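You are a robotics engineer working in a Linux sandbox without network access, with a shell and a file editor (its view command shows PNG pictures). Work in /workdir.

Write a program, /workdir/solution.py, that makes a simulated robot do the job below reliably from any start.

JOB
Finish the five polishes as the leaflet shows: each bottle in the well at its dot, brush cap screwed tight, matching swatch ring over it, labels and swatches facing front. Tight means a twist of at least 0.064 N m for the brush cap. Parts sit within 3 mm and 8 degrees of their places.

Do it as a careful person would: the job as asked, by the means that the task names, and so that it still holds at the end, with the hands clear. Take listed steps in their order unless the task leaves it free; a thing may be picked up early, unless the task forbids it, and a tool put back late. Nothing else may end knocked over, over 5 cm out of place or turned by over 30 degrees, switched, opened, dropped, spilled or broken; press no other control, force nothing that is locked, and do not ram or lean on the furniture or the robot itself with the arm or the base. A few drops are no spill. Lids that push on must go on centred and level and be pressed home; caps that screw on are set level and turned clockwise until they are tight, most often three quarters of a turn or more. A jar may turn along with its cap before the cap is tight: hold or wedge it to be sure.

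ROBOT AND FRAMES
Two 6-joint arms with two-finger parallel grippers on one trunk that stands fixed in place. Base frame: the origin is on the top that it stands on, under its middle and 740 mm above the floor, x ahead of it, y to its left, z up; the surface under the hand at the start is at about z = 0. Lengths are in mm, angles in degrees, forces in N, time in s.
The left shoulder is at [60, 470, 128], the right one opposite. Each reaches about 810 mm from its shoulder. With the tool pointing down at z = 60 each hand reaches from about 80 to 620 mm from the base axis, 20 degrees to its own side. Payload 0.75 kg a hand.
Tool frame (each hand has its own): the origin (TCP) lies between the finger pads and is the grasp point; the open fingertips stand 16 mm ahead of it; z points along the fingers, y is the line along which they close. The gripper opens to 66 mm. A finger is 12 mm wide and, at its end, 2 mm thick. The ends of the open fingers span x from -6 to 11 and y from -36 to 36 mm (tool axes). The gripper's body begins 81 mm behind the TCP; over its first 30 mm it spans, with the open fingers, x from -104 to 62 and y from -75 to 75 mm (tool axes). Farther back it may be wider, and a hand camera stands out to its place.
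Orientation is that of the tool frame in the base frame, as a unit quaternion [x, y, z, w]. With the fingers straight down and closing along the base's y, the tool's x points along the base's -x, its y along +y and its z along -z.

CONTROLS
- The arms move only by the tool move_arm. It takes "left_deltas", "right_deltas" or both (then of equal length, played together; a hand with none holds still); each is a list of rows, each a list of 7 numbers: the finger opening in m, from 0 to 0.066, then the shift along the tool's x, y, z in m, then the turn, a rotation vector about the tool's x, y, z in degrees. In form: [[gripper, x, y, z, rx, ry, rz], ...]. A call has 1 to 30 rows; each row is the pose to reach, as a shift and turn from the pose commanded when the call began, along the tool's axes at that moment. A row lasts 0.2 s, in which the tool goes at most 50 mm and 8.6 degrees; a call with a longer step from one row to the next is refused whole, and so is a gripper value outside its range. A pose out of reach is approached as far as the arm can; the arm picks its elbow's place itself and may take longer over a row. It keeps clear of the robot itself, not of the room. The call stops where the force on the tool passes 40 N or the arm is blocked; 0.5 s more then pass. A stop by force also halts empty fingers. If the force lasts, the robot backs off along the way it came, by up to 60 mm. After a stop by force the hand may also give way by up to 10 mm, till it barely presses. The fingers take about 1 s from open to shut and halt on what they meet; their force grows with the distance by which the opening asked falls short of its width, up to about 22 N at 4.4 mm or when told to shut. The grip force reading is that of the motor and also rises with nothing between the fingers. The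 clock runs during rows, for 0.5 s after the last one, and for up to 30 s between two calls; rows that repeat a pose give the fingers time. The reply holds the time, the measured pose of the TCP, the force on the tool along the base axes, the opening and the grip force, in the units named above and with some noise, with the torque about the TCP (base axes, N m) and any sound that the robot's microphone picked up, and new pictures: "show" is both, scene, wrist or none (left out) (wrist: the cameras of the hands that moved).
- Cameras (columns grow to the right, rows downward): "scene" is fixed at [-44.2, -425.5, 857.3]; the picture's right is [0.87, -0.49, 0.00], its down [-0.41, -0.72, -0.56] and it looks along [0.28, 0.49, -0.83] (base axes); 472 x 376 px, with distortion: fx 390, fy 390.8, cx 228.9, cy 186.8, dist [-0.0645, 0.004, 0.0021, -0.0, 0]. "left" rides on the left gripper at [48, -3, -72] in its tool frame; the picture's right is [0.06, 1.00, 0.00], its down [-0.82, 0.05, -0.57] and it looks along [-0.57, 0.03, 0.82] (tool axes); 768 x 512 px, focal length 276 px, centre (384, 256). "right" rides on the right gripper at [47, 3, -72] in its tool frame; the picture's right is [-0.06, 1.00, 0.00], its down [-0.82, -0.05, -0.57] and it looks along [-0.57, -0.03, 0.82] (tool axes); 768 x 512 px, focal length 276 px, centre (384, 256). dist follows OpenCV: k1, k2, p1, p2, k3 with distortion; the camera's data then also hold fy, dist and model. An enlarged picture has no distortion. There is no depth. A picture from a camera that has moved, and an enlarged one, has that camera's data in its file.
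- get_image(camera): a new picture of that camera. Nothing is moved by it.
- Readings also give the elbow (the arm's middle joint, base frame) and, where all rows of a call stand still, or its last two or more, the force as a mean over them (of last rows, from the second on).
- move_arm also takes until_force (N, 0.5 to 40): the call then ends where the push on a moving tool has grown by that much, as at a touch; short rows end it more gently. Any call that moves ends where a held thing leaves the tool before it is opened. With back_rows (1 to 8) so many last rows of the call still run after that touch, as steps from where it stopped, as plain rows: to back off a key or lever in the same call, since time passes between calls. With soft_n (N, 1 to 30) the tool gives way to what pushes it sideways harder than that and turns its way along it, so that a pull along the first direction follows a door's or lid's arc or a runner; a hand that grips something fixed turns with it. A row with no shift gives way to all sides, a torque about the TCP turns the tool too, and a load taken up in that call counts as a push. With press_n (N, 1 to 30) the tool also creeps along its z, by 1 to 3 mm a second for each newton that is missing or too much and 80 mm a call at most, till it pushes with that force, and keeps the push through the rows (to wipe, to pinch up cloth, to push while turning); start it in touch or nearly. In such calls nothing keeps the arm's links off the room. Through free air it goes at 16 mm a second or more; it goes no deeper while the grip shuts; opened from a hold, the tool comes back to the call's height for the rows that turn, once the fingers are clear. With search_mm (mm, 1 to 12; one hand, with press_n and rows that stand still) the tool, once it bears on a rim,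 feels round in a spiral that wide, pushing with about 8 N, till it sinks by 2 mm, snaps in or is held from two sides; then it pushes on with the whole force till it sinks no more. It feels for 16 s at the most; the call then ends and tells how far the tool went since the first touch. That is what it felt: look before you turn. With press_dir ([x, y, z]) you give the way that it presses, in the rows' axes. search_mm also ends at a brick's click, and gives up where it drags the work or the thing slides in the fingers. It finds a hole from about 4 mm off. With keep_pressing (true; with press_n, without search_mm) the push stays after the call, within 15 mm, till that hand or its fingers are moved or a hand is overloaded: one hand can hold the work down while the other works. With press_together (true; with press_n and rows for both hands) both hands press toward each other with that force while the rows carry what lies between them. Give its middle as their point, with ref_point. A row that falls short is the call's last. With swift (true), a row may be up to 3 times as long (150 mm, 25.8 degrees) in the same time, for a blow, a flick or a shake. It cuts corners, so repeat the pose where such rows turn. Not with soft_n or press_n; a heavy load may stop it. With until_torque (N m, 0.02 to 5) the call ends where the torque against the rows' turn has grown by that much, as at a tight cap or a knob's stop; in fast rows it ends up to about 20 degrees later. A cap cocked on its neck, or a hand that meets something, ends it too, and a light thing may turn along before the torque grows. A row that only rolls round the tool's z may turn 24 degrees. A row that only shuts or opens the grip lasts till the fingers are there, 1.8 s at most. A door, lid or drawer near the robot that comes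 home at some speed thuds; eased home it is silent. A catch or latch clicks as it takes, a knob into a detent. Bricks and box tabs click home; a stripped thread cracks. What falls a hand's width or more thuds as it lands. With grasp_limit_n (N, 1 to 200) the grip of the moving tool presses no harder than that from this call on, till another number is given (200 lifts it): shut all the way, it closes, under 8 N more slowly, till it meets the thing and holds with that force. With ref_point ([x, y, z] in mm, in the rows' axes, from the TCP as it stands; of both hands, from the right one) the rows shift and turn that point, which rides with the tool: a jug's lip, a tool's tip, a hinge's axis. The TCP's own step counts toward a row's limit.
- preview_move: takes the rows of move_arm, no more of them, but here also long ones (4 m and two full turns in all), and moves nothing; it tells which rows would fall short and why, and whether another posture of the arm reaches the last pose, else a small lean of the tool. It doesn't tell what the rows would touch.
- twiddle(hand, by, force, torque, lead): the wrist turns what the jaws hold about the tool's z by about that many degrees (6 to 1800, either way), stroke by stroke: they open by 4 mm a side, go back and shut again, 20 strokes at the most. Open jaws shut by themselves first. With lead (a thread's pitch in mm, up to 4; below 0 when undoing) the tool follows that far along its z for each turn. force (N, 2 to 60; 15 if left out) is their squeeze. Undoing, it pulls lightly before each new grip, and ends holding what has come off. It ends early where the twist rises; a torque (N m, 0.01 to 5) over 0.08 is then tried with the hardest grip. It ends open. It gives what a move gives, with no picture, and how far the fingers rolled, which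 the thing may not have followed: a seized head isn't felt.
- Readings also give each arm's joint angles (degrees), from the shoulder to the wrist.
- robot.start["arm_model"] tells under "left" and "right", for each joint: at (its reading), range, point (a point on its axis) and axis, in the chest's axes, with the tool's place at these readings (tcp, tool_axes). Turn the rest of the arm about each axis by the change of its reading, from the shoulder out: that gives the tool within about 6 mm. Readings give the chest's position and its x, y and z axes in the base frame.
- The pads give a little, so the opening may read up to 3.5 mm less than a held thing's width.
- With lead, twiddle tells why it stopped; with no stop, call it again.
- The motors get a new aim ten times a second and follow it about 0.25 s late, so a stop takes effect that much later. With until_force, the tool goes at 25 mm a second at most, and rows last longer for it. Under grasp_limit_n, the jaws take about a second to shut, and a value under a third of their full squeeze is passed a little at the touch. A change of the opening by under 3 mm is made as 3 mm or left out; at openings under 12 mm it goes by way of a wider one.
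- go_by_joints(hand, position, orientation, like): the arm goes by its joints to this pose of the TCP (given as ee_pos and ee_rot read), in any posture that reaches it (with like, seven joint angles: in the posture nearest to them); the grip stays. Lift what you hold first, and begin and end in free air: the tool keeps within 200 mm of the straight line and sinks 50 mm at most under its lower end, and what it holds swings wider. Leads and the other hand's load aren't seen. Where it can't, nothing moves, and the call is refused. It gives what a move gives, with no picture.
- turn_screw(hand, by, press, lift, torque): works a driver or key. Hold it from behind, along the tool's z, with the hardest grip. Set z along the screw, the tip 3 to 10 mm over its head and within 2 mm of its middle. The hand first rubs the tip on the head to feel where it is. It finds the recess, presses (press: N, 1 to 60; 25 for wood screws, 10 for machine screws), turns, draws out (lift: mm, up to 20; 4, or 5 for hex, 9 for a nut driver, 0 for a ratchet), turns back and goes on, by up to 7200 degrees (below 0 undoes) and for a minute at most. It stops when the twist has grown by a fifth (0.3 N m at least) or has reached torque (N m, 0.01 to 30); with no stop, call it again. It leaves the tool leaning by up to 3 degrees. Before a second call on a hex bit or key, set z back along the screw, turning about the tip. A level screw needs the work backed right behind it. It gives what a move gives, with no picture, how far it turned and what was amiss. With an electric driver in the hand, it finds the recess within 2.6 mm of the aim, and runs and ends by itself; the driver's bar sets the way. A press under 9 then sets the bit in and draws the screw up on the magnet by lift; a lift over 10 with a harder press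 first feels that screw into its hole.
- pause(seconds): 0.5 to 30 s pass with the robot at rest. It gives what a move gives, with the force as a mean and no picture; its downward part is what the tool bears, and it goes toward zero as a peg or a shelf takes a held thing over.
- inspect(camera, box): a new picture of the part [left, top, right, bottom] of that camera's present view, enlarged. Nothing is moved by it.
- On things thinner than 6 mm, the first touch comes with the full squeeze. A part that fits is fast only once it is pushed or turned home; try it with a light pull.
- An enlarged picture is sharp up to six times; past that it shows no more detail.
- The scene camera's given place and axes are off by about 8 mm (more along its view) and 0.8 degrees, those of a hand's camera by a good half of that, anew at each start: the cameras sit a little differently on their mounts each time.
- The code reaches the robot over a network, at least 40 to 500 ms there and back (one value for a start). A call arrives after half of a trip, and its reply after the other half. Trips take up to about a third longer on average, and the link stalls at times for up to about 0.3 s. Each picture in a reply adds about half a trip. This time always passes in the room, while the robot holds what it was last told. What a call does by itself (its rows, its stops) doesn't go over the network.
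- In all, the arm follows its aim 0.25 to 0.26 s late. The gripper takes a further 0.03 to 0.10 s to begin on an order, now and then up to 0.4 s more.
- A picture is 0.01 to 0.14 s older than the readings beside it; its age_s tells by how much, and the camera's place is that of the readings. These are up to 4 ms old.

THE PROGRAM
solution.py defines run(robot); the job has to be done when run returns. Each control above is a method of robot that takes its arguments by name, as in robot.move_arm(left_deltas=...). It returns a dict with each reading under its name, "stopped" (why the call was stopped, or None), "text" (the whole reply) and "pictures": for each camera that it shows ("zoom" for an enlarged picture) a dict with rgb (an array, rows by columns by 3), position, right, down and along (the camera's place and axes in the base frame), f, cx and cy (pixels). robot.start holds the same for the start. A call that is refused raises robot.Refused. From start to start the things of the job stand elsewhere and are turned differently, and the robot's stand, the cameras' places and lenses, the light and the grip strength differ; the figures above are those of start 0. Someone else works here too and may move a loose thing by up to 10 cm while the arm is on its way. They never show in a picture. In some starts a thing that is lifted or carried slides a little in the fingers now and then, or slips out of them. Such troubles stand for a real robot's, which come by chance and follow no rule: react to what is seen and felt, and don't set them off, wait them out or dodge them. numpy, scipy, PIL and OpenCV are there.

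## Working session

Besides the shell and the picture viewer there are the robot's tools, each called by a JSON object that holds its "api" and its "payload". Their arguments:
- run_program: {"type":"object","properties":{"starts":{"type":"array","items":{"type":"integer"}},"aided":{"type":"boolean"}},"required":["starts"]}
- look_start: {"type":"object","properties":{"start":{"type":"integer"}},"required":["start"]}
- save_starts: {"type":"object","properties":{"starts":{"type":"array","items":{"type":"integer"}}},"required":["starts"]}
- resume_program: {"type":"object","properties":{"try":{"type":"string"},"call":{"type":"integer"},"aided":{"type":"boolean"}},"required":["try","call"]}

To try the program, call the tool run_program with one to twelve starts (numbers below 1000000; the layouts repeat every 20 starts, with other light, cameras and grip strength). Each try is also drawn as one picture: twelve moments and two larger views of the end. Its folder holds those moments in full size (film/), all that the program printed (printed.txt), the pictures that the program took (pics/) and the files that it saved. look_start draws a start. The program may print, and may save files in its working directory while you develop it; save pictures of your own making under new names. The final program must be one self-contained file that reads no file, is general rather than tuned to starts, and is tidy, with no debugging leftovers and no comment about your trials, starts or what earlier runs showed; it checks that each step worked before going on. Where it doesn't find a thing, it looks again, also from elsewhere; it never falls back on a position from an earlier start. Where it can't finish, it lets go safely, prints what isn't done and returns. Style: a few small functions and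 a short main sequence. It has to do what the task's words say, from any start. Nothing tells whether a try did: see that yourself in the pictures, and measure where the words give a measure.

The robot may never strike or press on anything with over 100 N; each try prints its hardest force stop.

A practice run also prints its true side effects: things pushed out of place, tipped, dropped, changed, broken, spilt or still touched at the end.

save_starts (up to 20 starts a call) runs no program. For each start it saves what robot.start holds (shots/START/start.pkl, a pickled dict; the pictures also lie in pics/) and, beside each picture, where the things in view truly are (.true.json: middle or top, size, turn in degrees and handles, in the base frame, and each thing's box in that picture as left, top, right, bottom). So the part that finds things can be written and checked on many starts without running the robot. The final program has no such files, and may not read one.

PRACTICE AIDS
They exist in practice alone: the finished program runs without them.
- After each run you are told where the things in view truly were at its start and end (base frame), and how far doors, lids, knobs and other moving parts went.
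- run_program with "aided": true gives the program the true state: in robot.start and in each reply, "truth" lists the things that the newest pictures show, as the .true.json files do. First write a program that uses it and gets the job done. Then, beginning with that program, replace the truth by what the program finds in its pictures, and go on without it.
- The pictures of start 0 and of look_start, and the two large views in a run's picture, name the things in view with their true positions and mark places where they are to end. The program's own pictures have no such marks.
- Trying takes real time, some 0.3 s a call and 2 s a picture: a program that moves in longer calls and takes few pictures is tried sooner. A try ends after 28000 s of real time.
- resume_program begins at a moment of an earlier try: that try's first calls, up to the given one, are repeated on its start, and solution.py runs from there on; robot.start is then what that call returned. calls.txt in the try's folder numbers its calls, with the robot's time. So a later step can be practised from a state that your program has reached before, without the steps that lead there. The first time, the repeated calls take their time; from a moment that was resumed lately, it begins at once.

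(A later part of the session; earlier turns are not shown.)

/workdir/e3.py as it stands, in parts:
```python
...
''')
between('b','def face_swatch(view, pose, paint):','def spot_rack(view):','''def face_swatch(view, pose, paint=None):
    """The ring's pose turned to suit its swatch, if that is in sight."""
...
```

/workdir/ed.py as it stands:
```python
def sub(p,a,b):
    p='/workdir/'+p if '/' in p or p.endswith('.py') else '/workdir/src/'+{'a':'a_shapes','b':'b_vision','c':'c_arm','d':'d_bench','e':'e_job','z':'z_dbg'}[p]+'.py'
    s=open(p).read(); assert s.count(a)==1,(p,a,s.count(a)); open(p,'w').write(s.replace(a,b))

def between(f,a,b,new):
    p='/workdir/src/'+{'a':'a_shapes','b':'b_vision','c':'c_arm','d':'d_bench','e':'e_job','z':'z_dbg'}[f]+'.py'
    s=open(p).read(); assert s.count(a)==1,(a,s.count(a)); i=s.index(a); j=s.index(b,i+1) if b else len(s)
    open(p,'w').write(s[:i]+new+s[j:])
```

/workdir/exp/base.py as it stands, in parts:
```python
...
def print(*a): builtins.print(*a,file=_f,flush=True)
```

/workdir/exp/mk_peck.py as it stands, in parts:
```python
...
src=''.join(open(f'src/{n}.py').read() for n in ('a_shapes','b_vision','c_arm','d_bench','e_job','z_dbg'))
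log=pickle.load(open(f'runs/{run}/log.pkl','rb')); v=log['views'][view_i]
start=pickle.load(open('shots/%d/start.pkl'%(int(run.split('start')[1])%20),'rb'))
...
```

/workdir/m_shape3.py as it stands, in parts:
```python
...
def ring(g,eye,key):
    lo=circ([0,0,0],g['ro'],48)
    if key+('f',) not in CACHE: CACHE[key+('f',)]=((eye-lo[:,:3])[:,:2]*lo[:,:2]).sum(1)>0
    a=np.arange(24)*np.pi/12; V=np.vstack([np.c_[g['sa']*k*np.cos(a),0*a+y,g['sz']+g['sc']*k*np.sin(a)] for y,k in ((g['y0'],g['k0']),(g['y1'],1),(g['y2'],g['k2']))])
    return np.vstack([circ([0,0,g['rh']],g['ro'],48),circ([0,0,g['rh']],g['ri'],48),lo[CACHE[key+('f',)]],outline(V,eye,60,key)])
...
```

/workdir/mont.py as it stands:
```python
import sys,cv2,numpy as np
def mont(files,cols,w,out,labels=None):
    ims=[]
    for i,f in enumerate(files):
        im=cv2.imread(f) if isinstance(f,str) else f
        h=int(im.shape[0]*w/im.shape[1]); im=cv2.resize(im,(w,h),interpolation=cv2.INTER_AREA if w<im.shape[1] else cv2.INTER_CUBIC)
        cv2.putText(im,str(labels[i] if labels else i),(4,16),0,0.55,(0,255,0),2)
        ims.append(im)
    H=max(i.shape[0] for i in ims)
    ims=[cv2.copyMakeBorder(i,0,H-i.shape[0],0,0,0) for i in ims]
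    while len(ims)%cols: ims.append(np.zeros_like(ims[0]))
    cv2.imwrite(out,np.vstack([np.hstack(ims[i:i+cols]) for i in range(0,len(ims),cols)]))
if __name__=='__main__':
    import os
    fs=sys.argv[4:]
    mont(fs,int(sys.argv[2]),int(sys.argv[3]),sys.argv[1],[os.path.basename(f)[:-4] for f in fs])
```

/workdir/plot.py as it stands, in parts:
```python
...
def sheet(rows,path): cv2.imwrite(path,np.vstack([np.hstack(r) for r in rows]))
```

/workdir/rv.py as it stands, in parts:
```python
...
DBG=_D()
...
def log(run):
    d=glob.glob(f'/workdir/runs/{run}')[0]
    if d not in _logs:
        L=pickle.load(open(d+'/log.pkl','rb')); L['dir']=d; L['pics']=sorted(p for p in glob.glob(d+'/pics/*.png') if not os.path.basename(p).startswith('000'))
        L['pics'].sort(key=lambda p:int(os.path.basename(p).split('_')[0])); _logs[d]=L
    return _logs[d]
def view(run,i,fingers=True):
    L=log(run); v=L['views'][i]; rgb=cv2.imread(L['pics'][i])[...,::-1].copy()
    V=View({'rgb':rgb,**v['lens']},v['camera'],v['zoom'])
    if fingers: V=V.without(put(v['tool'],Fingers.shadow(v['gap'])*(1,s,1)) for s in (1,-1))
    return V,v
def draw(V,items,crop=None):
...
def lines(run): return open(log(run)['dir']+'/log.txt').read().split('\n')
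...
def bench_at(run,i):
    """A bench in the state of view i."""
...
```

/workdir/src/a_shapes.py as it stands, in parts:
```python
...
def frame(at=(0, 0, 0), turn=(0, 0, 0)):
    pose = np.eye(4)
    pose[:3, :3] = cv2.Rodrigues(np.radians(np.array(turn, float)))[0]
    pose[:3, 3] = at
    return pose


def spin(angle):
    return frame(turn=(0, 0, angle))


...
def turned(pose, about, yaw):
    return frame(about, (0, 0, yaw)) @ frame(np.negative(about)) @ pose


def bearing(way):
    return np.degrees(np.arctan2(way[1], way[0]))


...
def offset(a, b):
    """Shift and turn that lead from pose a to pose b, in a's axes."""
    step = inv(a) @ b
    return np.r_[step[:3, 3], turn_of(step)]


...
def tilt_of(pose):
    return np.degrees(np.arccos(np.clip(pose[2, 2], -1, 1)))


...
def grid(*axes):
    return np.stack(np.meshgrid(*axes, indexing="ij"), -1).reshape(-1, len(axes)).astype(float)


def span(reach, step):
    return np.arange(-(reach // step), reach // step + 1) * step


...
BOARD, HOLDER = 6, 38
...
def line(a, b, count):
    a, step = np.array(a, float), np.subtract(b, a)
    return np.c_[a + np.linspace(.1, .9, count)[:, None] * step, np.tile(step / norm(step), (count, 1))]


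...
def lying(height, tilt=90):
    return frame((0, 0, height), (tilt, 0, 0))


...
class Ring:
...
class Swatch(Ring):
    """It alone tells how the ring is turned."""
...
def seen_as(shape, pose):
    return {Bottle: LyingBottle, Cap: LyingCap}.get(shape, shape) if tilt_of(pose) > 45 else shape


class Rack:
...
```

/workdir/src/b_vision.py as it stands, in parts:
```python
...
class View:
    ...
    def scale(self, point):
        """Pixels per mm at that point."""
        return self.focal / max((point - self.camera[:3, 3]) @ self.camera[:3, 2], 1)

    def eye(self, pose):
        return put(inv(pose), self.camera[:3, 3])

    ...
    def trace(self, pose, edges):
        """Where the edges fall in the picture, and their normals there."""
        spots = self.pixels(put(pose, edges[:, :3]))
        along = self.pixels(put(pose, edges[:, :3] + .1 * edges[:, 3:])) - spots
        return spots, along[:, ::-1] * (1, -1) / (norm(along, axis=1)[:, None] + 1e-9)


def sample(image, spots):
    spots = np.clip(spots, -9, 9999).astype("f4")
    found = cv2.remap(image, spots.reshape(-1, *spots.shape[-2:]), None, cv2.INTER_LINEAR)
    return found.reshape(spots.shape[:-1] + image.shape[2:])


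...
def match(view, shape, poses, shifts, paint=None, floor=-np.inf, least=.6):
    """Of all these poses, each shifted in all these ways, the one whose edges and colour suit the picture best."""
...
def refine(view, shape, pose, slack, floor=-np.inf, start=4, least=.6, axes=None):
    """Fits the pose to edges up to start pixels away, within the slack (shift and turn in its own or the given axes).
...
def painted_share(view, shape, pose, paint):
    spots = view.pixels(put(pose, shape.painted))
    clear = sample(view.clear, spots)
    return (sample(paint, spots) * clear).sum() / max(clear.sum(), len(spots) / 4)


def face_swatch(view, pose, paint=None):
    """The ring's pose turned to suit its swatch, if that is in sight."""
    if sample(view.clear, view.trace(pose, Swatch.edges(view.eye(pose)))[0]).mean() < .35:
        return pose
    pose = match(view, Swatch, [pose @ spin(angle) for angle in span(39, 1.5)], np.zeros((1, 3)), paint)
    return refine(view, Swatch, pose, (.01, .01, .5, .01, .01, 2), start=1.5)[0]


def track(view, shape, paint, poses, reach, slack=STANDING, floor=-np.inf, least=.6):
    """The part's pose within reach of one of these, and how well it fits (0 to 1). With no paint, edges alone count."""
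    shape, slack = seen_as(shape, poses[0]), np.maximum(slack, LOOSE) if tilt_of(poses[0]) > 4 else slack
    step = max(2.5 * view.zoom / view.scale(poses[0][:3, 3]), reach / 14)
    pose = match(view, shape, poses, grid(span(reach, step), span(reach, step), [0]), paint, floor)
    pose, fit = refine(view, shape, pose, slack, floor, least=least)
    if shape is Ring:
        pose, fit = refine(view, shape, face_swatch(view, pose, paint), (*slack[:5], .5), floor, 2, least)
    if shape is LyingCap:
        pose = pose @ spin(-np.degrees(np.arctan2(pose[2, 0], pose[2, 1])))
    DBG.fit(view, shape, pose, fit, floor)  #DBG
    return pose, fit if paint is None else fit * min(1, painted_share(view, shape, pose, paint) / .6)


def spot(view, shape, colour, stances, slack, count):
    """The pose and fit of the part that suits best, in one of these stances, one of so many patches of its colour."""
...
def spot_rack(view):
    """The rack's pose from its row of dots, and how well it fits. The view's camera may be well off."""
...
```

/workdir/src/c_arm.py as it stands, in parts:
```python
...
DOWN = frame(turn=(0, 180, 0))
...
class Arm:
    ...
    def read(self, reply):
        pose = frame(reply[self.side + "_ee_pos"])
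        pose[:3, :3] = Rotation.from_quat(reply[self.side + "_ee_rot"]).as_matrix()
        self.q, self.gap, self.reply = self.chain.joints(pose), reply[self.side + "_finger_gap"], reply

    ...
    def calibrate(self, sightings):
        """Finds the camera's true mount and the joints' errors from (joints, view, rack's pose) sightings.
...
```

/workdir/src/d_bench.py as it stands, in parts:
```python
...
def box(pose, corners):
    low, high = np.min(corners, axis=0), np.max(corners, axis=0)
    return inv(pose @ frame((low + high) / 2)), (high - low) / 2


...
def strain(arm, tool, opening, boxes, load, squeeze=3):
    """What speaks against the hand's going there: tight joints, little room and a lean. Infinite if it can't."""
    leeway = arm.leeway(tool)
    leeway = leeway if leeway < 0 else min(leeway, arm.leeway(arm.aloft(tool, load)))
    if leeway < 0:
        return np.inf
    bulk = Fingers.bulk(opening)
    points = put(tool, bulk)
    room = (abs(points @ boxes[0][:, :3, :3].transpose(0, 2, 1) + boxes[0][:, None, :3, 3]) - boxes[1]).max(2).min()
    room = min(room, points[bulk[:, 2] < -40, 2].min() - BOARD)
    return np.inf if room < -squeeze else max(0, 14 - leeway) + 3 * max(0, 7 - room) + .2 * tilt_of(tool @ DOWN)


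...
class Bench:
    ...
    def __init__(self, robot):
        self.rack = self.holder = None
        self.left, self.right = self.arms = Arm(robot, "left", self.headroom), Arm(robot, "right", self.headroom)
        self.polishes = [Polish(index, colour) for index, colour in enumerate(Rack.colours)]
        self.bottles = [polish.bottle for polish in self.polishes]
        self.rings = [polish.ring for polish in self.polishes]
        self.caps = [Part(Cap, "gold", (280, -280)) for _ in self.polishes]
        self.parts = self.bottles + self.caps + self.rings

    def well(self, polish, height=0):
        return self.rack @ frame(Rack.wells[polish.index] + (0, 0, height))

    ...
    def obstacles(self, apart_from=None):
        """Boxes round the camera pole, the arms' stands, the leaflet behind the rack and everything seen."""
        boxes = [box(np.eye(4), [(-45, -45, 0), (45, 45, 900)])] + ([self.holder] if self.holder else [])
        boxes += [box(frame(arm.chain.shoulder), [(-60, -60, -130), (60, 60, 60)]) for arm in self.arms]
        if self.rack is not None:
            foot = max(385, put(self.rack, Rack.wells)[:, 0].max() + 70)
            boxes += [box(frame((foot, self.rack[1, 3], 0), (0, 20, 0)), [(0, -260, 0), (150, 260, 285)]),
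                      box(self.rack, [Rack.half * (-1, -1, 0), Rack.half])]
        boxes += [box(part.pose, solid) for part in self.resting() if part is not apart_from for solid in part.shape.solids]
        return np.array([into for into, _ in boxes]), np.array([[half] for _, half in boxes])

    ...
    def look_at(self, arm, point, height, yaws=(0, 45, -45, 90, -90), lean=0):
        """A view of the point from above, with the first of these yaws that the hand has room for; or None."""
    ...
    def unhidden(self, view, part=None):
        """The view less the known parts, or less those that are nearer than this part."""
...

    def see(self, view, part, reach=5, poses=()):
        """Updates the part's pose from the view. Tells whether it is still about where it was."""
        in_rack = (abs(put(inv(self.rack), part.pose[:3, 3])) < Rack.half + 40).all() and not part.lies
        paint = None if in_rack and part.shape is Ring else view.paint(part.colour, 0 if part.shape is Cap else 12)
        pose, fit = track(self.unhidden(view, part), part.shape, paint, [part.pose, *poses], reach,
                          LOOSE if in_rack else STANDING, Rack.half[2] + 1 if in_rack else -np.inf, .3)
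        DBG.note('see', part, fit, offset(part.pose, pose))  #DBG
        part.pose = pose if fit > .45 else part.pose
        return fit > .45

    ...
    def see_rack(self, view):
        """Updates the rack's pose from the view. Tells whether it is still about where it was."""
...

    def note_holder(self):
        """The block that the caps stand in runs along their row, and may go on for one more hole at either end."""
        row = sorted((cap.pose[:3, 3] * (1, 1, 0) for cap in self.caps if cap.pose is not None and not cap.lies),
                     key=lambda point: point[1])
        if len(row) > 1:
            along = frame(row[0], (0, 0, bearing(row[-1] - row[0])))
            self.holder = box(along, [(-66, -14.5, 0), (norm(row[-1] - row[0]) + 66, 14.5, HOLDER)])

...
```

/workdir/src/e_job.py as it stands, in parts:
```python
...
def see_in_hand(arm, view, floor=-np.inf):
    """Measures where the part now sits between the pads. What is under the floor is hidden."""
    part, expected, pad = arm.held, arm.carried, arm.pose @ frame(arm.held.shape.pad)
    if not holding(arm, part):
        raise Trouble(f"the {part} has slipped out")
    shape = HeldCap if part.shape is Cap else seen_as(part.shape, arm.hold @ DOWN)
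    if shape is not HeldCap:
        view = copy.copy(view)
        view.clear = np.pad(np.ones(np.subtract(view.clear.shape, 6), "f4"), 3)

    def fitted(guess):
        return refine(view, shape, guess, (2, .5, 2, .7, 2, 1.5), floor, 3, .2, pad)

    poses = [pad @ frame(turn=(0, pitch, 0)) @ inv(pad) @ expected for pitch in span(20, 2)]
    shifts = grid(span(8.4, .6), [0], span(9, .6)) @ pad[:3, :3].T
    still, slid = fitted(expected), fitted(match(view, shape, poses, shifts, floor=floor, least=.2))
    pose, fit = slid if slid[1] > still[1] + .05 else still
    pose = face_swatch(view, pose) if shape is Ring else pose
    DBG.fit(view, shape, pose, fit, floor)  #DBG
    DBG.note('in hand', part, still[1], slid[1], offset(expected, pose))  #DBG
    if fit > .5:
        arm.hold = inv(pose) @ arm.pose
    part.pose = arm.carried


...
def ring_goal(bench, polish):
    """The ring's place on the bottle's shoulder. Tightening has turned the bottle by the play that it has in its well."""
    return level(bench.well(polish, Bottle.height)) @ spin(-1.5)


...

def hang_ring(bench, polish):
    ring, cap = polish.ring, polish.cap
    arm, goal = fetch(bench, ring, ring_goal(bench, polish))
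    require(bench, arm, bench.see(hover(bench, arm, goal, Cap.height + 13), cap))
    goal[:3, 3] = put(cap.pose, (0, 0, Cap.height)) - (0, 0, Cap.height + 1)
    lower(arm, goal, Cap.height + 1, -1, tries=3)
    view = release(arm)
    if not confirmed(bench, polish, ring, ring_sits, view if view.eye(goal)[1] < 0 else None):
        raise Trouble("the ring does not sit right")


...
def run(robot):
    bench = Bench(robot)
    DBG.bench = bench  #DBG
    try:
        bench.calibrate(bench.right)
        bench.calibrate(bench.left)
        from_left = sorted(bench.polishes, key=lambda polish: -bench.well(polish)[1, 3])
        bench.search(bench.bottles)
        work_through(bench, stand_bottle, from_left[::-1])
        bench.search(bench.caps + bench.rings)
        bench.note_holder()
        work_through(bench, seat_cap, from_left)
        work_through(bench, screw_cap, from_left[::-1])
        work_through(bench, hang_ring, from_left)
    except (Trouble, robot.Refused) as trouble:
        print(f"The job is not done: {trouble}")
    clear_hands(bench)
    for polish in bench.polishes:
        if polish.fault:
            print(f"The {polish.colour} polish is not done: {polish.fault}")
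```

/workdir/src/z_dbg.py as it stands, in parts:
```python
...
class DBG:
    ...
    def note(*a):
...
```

View /workdir/m.jpg

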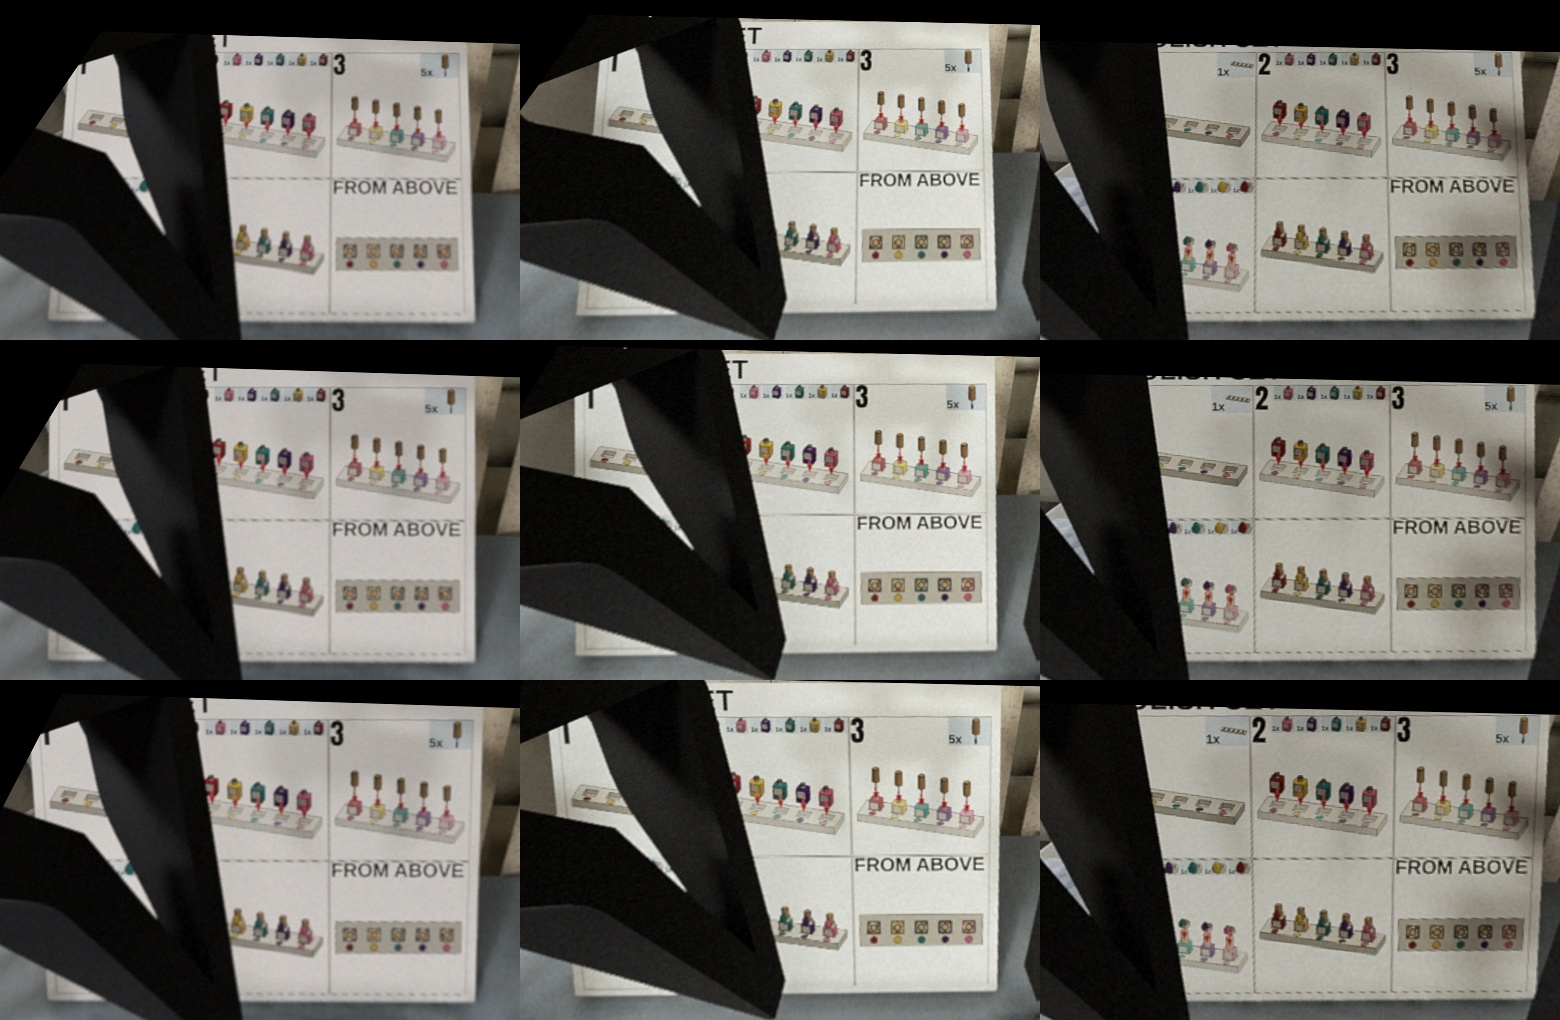

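```bash
cd /workdir && cat > p1.py <<'EOF'
from ed import sub, between
sub('a','''class Fingers:
''','''class Leaflet:
    """It leans back behind the rack. Its frame is at the middle of its foot, with z up along the sheet."""
    lean, corners = frame(turn=(0, 30, 0)), [(0, -213, 0), (150, 213, 320)]
    rules = np.vstack([line((0, y, 0), (0, y, 270), 12) for y in (-211, -68, 68, 211)]
                      + [line((0, -211, z), (0, 211, z), count) for z, count in ((0, 40), (143, 16))])
    painted = grid([0], span(190, 38), (20, 110))

    @staticmethod
    def edges(eye):
        return Leaflet.rules


class Fingers:
''')
sub('a','''    """It alone tells how the ring is turned."""
''','''    """It alone tells how the ring is turned."""
    painted = .8 * Ring.egg + (0, -14.5, 13)
''')
sub('a','fallen = [stance, lying(14), lying(40), lying(25, 115), lying(35, 135), lying(20, 70)]','fallen = [stance, lying(BOARD + 9), lying(30), lying(HOLDER + 9), lying(25, 115), lying(35, 135), lying(20, 70)]')
between('b','def face_swatch','def spot(view','''def face_swatch(view, pose, colour):
    """The ring's pose turned to suit its swatch, if that is in sight."""
    if sample(view.clear, view.trace(pose, Swatch.edges(view.eye(pose)))[0]).mean() < .35:
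        return pose
    poses = [pose @ spin(angle) for angle in span(39, 1.5)]
    pose = match(view, Swatch, poses, np.zeros((1, 3)), 3 * view.paint(colour, 5))
    return refine(view, Swatch, pose, (.01, .01, .5, .01, .01, 2), start=1.5)[0]


def track(view, shape, colour, poses, reach, slack=STANDING, floor=-np.inf, least=.6):
    """The part's pose within reach of one of these, and how well it fits (0 to 1)."""
    shape, tilt = seen_as(shape, poses[0]), tilt_of(poses[0])
    flat = shape is LyingCap and abs(tilt - 90) < 3
    slack = FLAT if flat else np.maximum(slack, LOOSE) if tilt > 4 else slack
    paint = view.paint(colour, 0 if issubclass(shape, Cap) or least > .5 else 12)
    step = max(2.5 * view.zoom / view.scale(poses[0][:3, 3]), reach / 14)
    pose = match(view, shape, poses, grid(span(reach, step), span(reach, step), [0]), paint, floor)
    pose, fit = refine(view, shape, pose, slack, floor, least=least)
    if shape is Ring:
        pose, fit = refine(view, shape, face_swatch(view, pose, colour), (*slack[:5], .5), floor, 2, least)
    if shape is LyingCap:
        pose, fit = pose @ spin(-np.degrees(np.arctan2(pose[2, 0], pose[2, 1]))), fit * (1 if flat else .85)
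    DBG.fit(view, shape, pose, fit, floor)  #DBG
    return pose, fit * min(1, painted_share(view, shape, pose, paint) / .6)


''')
sub('b','''STANDING, LOOSE, FALLEN = (3, 3, 3, .5, .5, 4), (3, 3, 3, 3, 3, 4), (8, 8, 8, 8, 8, 8)''','''# Slack of a fit: shifts along and turns about the part's own axes.
STANDING, LOOSE, FALLEN, FLAT = (3, 3, 3, .5, .5, 4), (3, 3, 3, 3, 3, 4), (8, 8, 8, 8, 8, 8), (8, .1, 8, .1, 8, .1)''')
sub('b','found.append(track(view, shape, paint, poses,','found.append(track(view, shape, colour, poses,')
sub('b','''def spot_fingers''','''def spot_leaflet(view, rack):
    """The leaflet's pose, somewhere behind the rack, and how well it fits."""
    poses = [frame((max(rack[0, 3] + 130, 440), rack[1, 3] + 25, 0), (0, 0, yaw)) @ Leaflet.lean for yaw in span(12, 1.5)]
    pose = match(view, Leaflet, poses, grid(span(66, 3), span(84, 3), [0]), view.paint("white"), least=.4)
    return refine(view, Leaflet, pose, (3, 3, 3, .5, .5, 2), start=3, least=.3)


def spot_fingers''')
EOF
python3 p1.py && cat > t4.py <<'EOF'
exec(open('/workdir/rv.py').read())
def first(run,k=0):
    L=log(run); rack=next(v['rack'] for v in L['views'] if v['rack'] is not None)
    V,v=view(run,k); pose,fit=spot_rack(V)
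    if fit<.6: return None,None
    V.camera=rack@inv(pose)@V.camera
    return V,rack
ims=[];seen=set()
for d in sorted(glob.glob('runs/02[0-5]_start*')+glob.glob('runs/019_start*'),reverse=True):
    run=d[5:]; lay=int(run.split('start')[1])%20
    if not os.path.exists(d+'/log.pkl') or not glob.glob(d+'/pics/*'): continue
    L=log(run); out=''
    for side in ('right','left'):
        k=next(i for i,v in enumerate(L['views']) if v['side']==side)
        V,rack=first(run,k)
        if V is None: out+=' | none'; continue
        t=time.time(); pose,fit=spot_leaflet(V,rack); out+=' | %.2f %s %.1f lean %.1f'%(fit,pose[:3,3].round(),bearing(pose[:3,1])-90,tilt_of(pose))
    print(run,lay,rack is not None and rack[:2,3].round(),out,'%.1fs'%(time.time()-t))
EOF
python3 t4.py
```

```text
025_start326 6 [364.  48.]  | 0.98 [447.  47.  -1.] 3.6 lean 30.0 | 0.99 [447.  49.  -1.] 3.9 lean 29.8 0.8s
025_start322 2 [345. -70.]  | 0.87 [480. -13.  -1.] 5.7 lean 29.9 | 0.95 [480. -14.   2.] 7.2 lean 29.4 0.9s
025_start321 1 [306.  48.]  | 0.94 [444. 128.   1.] 1.2 lean 29.9 | 0.99 [447. 128.  -0.] -0.3 lean 29.8 0.7s
025_start320 0 [361.  53.]  | 1.00 [459.  17.  -2.] -2.7 lean 29.7 | 0.90 [457.  16.  -1.] -1.8 lean 29.8 0.7s
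025_start317 17 [358. -26.]  | 0.91 [499. -47.  -0.] -2.4 lean 29.9 | 1.00 [498. -46.   1.] -2.3 lean 29.6 0.6s
025_start314 14 [376. -61.]  | 1.00 [489. -54.   0.] 5.3 lean 29.8 | 0.94 [489. -52.   1.] 5.5 lean 29.6 0.6s
025_start312 12 [346. -29.]  | 0.91 [502. -58.  -2.] -5.9 lean 30.3 | 1.00 [502. -59.   1.] -5.7 lean 29.5 0.7s
025_start308 8 [299.  37.]  | 1.00 [422.  68.  -1.] -1.9 lean 29.8 | 1.00 [423.  67.  -0.] -1.8 lean 29.5 0.6s
024_start307 7 [415.   1.]  | 0.91 [509. -47.  -0.] 0.8 lean 29.9 | 0.98 [510. -48.  -1.] 1.2 lean 30.0 0.6s
024_start304 4 [223.  16.]  | 0.69 [411.  26.   1.] 3.2 lean 30.0 | 0.41 [374.  -4.  -1.] 7.0 lean 30.1 0.7s
024_start303 3 [284.  53.]  | 0.92 [423. 105.   1.] -3.8 lean 29.6 | 0.99 [425. 104.   0.] -4.0 lean 29.4 0.7s
024_start302 2 [346. -69.]  | 1.00 [482. -12.  -0.] 5.6 lean 29.8 | 0.97 [482. -13.   1.] 6.8 lean 29.4 0.7s
024_start301 1 [305.  49.]  | 1.00 [445. 130.   0.] 0.1 lean 29.6 | 0.99 [446. 129.  -0.] -0.0 lean 29.8 0.6s
024_start139 19 [351.  66.]  | 1.00 [472.  63.   1.] 2.8 lean 29.5 | 1.00 [471.  64.  -0.] 3.0 lean 29.7 0.6s
024_start136 16 [322. -56.]  | 0.99 [448. -10.  -1.] 1.5 lean 29.8 | 0.94 [447.  -9.  -2.] 1.7 lean 29.9 0.6s
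024_start123 3 [284.  50.]  | 0.98 [424. 103.   0.] -4.5 lean 29.5 | 0.99 [425. 102.   1.] -4.0 lean 29.4 0.6s
023_start279 19 [350.  66.]  | 0.99 [470.  64.   1.] 3.1 lean 29.4 | 0.96 [471.  63.  -0.] 3.1 lean 29.6 0.6s
023_start276 16 [323. -56.]  | 0.96 [448. -10.   0.] 1.6 lean 29.7 | 0.94 [448.  -8.  -2.] 1.9 lean 30.2 0.7s
023_start271 11 [272.  47.]  | 0.95 [447.  -0.  -1.] 2.8 lean 29.6 | 0.84 [447.  -2.  -1.] 2.8 lean 30.0 0.6s
023_start269 9 [351.  63.]  | 1.00 [450. 115.  -1.] 5.8 lean 29.6 | 0.82 [448. 116.  -1.] 6.3 lean 29.7 0.7s
023_start265 5 [299.  38.]  | 0.98 [442.  64.  -0.] -8.7 lean 29.5 | 0.99 [443.  65.  -1.] -8.5 lean 30.4 0.6s
023_start260 0 [362.  52.]  | 0.98 [459.  16.  -1.] -2.7 lean 29.9 | 0.87 [459.  15.  -1.] -2.3 lean 29.7 0.6sTraceback (most recent call last):
  File "/workdir/t4.py", line 14, in <module>
    k=next(i for i,v in enumerate(L['views']) if v['side']==side)
StopIteration
```

```bash
cd /workdir && cat > p2.py <<'EOF'
from ed import sub, between
sub('b','def face_swatch(view, pose, colour):','def face_swatch(view, pose, paint):')
sub('b','''    poses = [pose @ spin(angle) for angle in span(39, 1.5)]
    pose = match(view, Swatch, poses, np.zeros((1, 3)), 3 * view.paint(colour, 5))
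''','''    pose = match(view, Swatch, [pose @ spin(angle) for angle in span(39, 1.5)], np.zeros((1, 3)), 3 * paint)
''')
sub('b','def track(view, shape, colour, poses','def track(view, shape, paint, poses')
sub('b','''    paint = view.paint(colour, 0 if issubclass(shape, Cap) or least > .5 else 12)
''','')
sub('b','face_swatch(view, pose, colour), (*slack','face_swatch(view, pose, paint), (*slack')
sub('b','found.append(track(view, shape, colour, poses,','found.append(track(view, shape, paint, poses,')
sub('e','pose = face_swatch(view, pose) if shape is Ring else pose','pose = face_swatch(view, pose, view.paint(part.colour, 12)) if shape is Ring else pose')
sub('d','''        paint = None if in_rack and part.shape is Ring else view.paint(part.colour, 0 if part.shape is Cap else 12)
        pose, fit = track(self.unhidden(view, part), part.shape, paint, [part.pose, *poses], reach,
                          LOOSE if in_rack else STANDING, Rack.half[2] + 1 if in_rack else -np.inf, .3)
''','''        paint = view.paint(part.colour, 0 if part.shape is Cap else 12)
        slack = slack or (LOOSE if in_rack else STANDING)
        pose, fit = track(self.unhidden(view, part), part.shape, paint, [part.pose, *poses], reach, slack,
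                          Rack.half[2] + 1 if in_rack else -np.inf, .3)
''')
sub('d','def see(self, view, part, reach=5, poses=()):','def see(self, view, part, reach=5, poses=(), slack=None):')
sub('d','self.rack = self.holder = None','self.rack, self.fixtures = None, []')
between('d','        boxes = [box(np.eye(4), [(-45','        boxes += [box(part.pose, solid)','''        boxes = [box(np.eye(4), [(-45, -45, 0), (45, 45, 900)]), *self.fixtures]
        boxes += [box(frame(arm.chain.shoulder), [(-60, -60, -130), (60, 60, 60)]) for arm in self.arms]
        if self.rack is not None:
            boxes.append(box(self.rack, [Rack.half * (-1, -1, 0), Rack.half]))
''')
sub('d','''"""Boxes round the camera pole, the arms' stands, the leaflet behind the rack and everything seen."""''','''"""Boxes round the camera pole, the arms' stands and everything seen."""''')
sub('d','self.holder = box(along, [(-66, -14.5, 0), (norm(row[-1] - row[0]) + 66, 14.5, HOLDER)])','self.fixtures.append(box(along, [(-66, -14.5, 0), (norm(row[-1] - row[0]) + 66, 14.5, HOLDER)]))')
sub('d','''    def note_holder(self):''','''    def note_leaflet(self):
        """Looks for the leaflet behind the rack, which the hands have to keep clear of."""
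        for x, y in grid((310, 260), (25, 100, -50)):
            view = self.look_at(self.left, (x, self.rack[1, 3] + y, 0), 260)
            pose, fit = spot_leaflet(view, self.rack) if view else (None, 0)
            DBG.note('leaflet', fit, view and pose[:3, 3])  #DBG
            if fit > .7:
                self.fixtures.append(box(pose, Leaflet.corners))
                return

    def note_holder(self):''')
sub('e','''        bench.calibrate(bench.left)
''','''        bench.calibrate(bench.left)
        bench.note_leaflet()
''')
sub('d','''    if leeway < 0:
        return np.inf
''','''    if leeway < 0 or tilt_of(tool @ DOWN) > 70:
        return np.inf
''')
EOF
python3 p2.py && cat > t3.py <<'EOF'
exec(open('/workdir/rv.py').read())
cases=[]
for run in sorted(glob.glob('runs/02[45]_start*')):
    run=run[5:]; col=None
    for l in lines(run) if os.path.exists(f'runs/{run}/log.pkl') else []:
        w=l.split()
        if 'hang_ring' in l and '=====' in l: col=w[-1]
        if len(w)>3 and w[3]=='RING': cases.append((run,int(w[2][1:]),col,l[l.index('RING'):][:52]))
ims=[]
for run,i,col,txt in cases:
    V,v=view(run,i); b,arm=bench_at(run,i); p=b.polishes[Rack.colours.index(col)]; ring=p.ring
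    p.cap=min([c for c in b.caps if c.pose is not None],key=lambda c:norm(c.pose[:3,3]-b.well(p,36)[:3,3]))
    b.see_rack(V); goal=ring_goal(b,p)
    if V.eye(goal)[1]>0: continue
    out=''
    ring.pose=goal
    U=b.unhidden(V,ring)
    for slack in ((3,3,3,.5,.5,4),(2,2,.5,.3,.3,4)):
        pose,fit=track(U,Ring,V.paint(col,12),[goal],2.5,slack,22,.3)
        out+=' | %.2f %s'%(fit,np.round(offset(goal,pose)[[0,1,2,5]],1))
    print(run[9:],i,col[:3],txt[5:].split(']')[0].split()[-1],out)
    if abs(offset(goal,pose)[5])>3.5 or fit<.6: ims.append(draw(V,[(Ring,pose)],(goal[:3,3]+(0,0,10),24)))
print(len(ims))
ims=[cv2.resize(i,(400,400)) for i in ims[:12]]
while len(ims)%4: ims.append(0*ims[0])
cv2.imwrite('m.jpg',np.vstack([np.hstack(ims[i:i+4]) for i in range(0,len(ims),4)]))
EOF
python3 t3.py
```

```text
123 114 tea 3.81  | 0.00 [-1.2  0.5  0.1  2.8] | 0.00 [-1.2  0.5  0.   3. ]
123 130 yel 2.66  | 0.57 [ 0.4 -0.   0.1  3.2] | 0.48 [ 0.3 -0.  -0.   2.3]
136 176 tea 0.48  | 0.00 [ 1.8 -1.5  0.4 -0.5] | 0.00 [ 1.8 -1.4  0.2 -0.6]
136 179 red -1.83  | 0.00 [ 0.8 -1.8  0.1  0.9] | 0.00 [ 0.8 -1.6 -0.1  0.4]
136 199 pin 4.09  | 0.52 [-1.2 -1.  -0.1  4.4] | 0.52 [-1.2 -1.  -0.1  4.6]
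139 183 yel -1.12  | 0.01 [ 1.1 -1.9  1.8  0.9] | 0.00 [ 1.4 -0.4 -0.1 -0.3]
139 189 tea 0.18  | 0.00 [ 0.8  0.3 -0.1  1.9] | 0.00 [ 0.8  0.3 -0.1  1.9]
139 213 pur -0.4  | 0.55 [ 1.6 -0.2  0.4 -0.5] | 0.56 [ 1.6  0.  -0.  -1.2]
301 88 red -2.38  | 0.72 [ 0.7 -0.3  0.7  0.3] | 0.71 [ 0.7 -0.1  0.   0.3]
301 94 yel 0.75  | 0.00 [ 0.1 -1.   2.  -0.1] | 0.00 [ 0.3 -0.1 -0.  -0.8]
301 108 pur 10.62  | 0.73 [-0.8 -0.5  0.4 15.8] | 0.78 [-0.8 -0.3  0.1 15.9]
301 132 pur -3.02  | 0.52 [ 0.7  0.7  0.7 -0.7] | 0.55 [ 0.7  1.  -0.1 -0.7]
302 387 red 2.04  | 0.00 [-1.   0.6  0.5 -1.2] | 0.00 [-1.   0.7  0.3 -1.3]
302 390 yel -0.73  | 0.00 [-1.5  0.9  0.5 -0.1] | 0.00 [-1.5  1.4 -0.2 -0.3]
302 393 tea -0.61  | 0.00 [-1.7 -0.5  0.  -1.6] | 0.00 [-1.7 -0.5  0.1 -1.5]
303 209 red 1.04  | 0.76 [-0.9 -1.6  0.5 -0.9] | 0.79 [-0.9 -1.4  0.2 -1. ]
303 231 pur 0.98  | 0.73 [-0.4 -0.6  0.2 18.7] | 0.63 [-0.4 -0.7 -0.  17. ]
304 374 red 3.34  | 0.00 [ 0.7 -2.6  4.2  3.3] | 0.00 [ 0.5 -0.9  0.2  4.3]
312 140 red -1.2  | 0.53 [-0.8 -1.1  0.3 -1.1] | 0.56 [-0.8 -1.   0.1 -1.1]
312 143 yel 33.95  | 0.46 [-0.1 -0.1  0.8  1.2] | 0.46 [-0.2  0.2  0.3  1. ]
312 145 yel -0.65  | 0.53 [-0.2  0.2  0.4  0.2] | 0.48 [-0.2  0.2  0.   0.2]
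312 150 tea 4.46  | 0.39 [-0.2 -2.3  1.2  5.5] | 0.32 [-0.1 -1.8 -0.   5.2]
312 153 pur 1.13  | 0.00 [-0.5 -0.9  2.   1.5] | 0.00 [-0.6 -0.2  0.3  2. ]
312 158 pin 1.53  | 0.00 [-1.1  0.   1.7  2.1] | 0.00 [-1.   0.4  0.4  2.2]
317 155 red 1.21  | 0.00 [ 0.7 -1.2  3.4  1.8] | 0.00 [ 0.9  0.3 -0.2  1.1]
317 159 yel 0.96  | 0.55 [-1.1  0.3  0.1 -1.6] | 0.42 [-1.1  0.4 -0.1 -0.4]
317 162 tea -8.32  | 0.48 [  1.2  -2.6   1.5 -11.2] | 0.38 [  1.1  -2.    0.5 -10. ]
317 164 tea -2.35  | 0.00 [-0.8  0.3  0.1 -1.2] | 0.00 [-0.8  0.3  0.  -1.4]
320 93 pin 0.53  | 0.00 [-0.1 -1.4  1.2 -0.3] | 0.00 [-0.1 -0.9  0.  -0.7]
320 101 pur 1.12  | 0.50 [ 0.  -2.1  1.5  0.3] | 0.52 [-0.1 -1.6  0.1  0.7]
320 106 tea 1.28  | 0.00 [ 0.8 -2.9  3.3  1.5] | 0.00 [ 1.  -1.4 -0.3  0.4]
320 109 yel 0.71  | 0.00 [ 1.2 -0.8  0.   1.6] | 0.00 [ 1.2 -0.8 -0.1  1.5]
320 114 red 0.15  | 0.73 [-0.5 -2.5  3.7 -1.3] | 0.81 [-1.  -1.1  0.1  1.4]
321 110 red 0.32  | 0.00 [ 0.2 -1.   0.6  1.1] | 0.00 [ 0.2 -0.8  0.2  0.9]
321 118 yel -2.05  | 0.44 [ 0.9  0.4 -0.  -0.4] | 0.45 [ 0.9  0.4 -0.  -0.4]
321 121 tea -1.74  | 0.00 [-1.   1.1  0.3 -3.1] | 0.00 [-1.   1.2  0.  -3.3]
321 124 pur -1.19  | 0.50 [-0.5 -0.6  0.6 -1.4] | 0.52 [-0.6 -0.4  0.3 -1.5]
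321 127 pin 0.13  | 0.00 [-0.2 -0.7  0.1  0.2] | 0.00 [-0.2 -0.6 -0.3  0.2]
326 103 pin 0.67  | 0.54 [-0.2 -0.1  0.7  0.9] | 0.40 [-0.3  0.2  0.1  1.6]
326 111 pur -0.11  | 0.82 [-0.3 -1.4  1.  -0.1] | 0.78 [-0.4 -0.9 -0.1 -0.8]
326 116 tea 5.53  | 0.43 [ 0.2 -2.   1.7  5.2] | 0.43 [ 0.1 -1.4  0.1  4.9]
326 121 tea -1.5  | 0.74 [ 0.2 -2.   0.8 -1.6] | 0.75 [ 0.2 -1.8  0.2 -2. ]
326 124 yel 1.18  | 0.49 [-1.1 -1.6  0.3 -1.1] | 0.50 [-1.1 -1.4  0.2 -1. ]
326 129 red 5.29  | 0.37 [ 0.5 -2.4  3.1  4.9] | 0.56 [ 0.3 -1.2 -0.   5. ]
39
```

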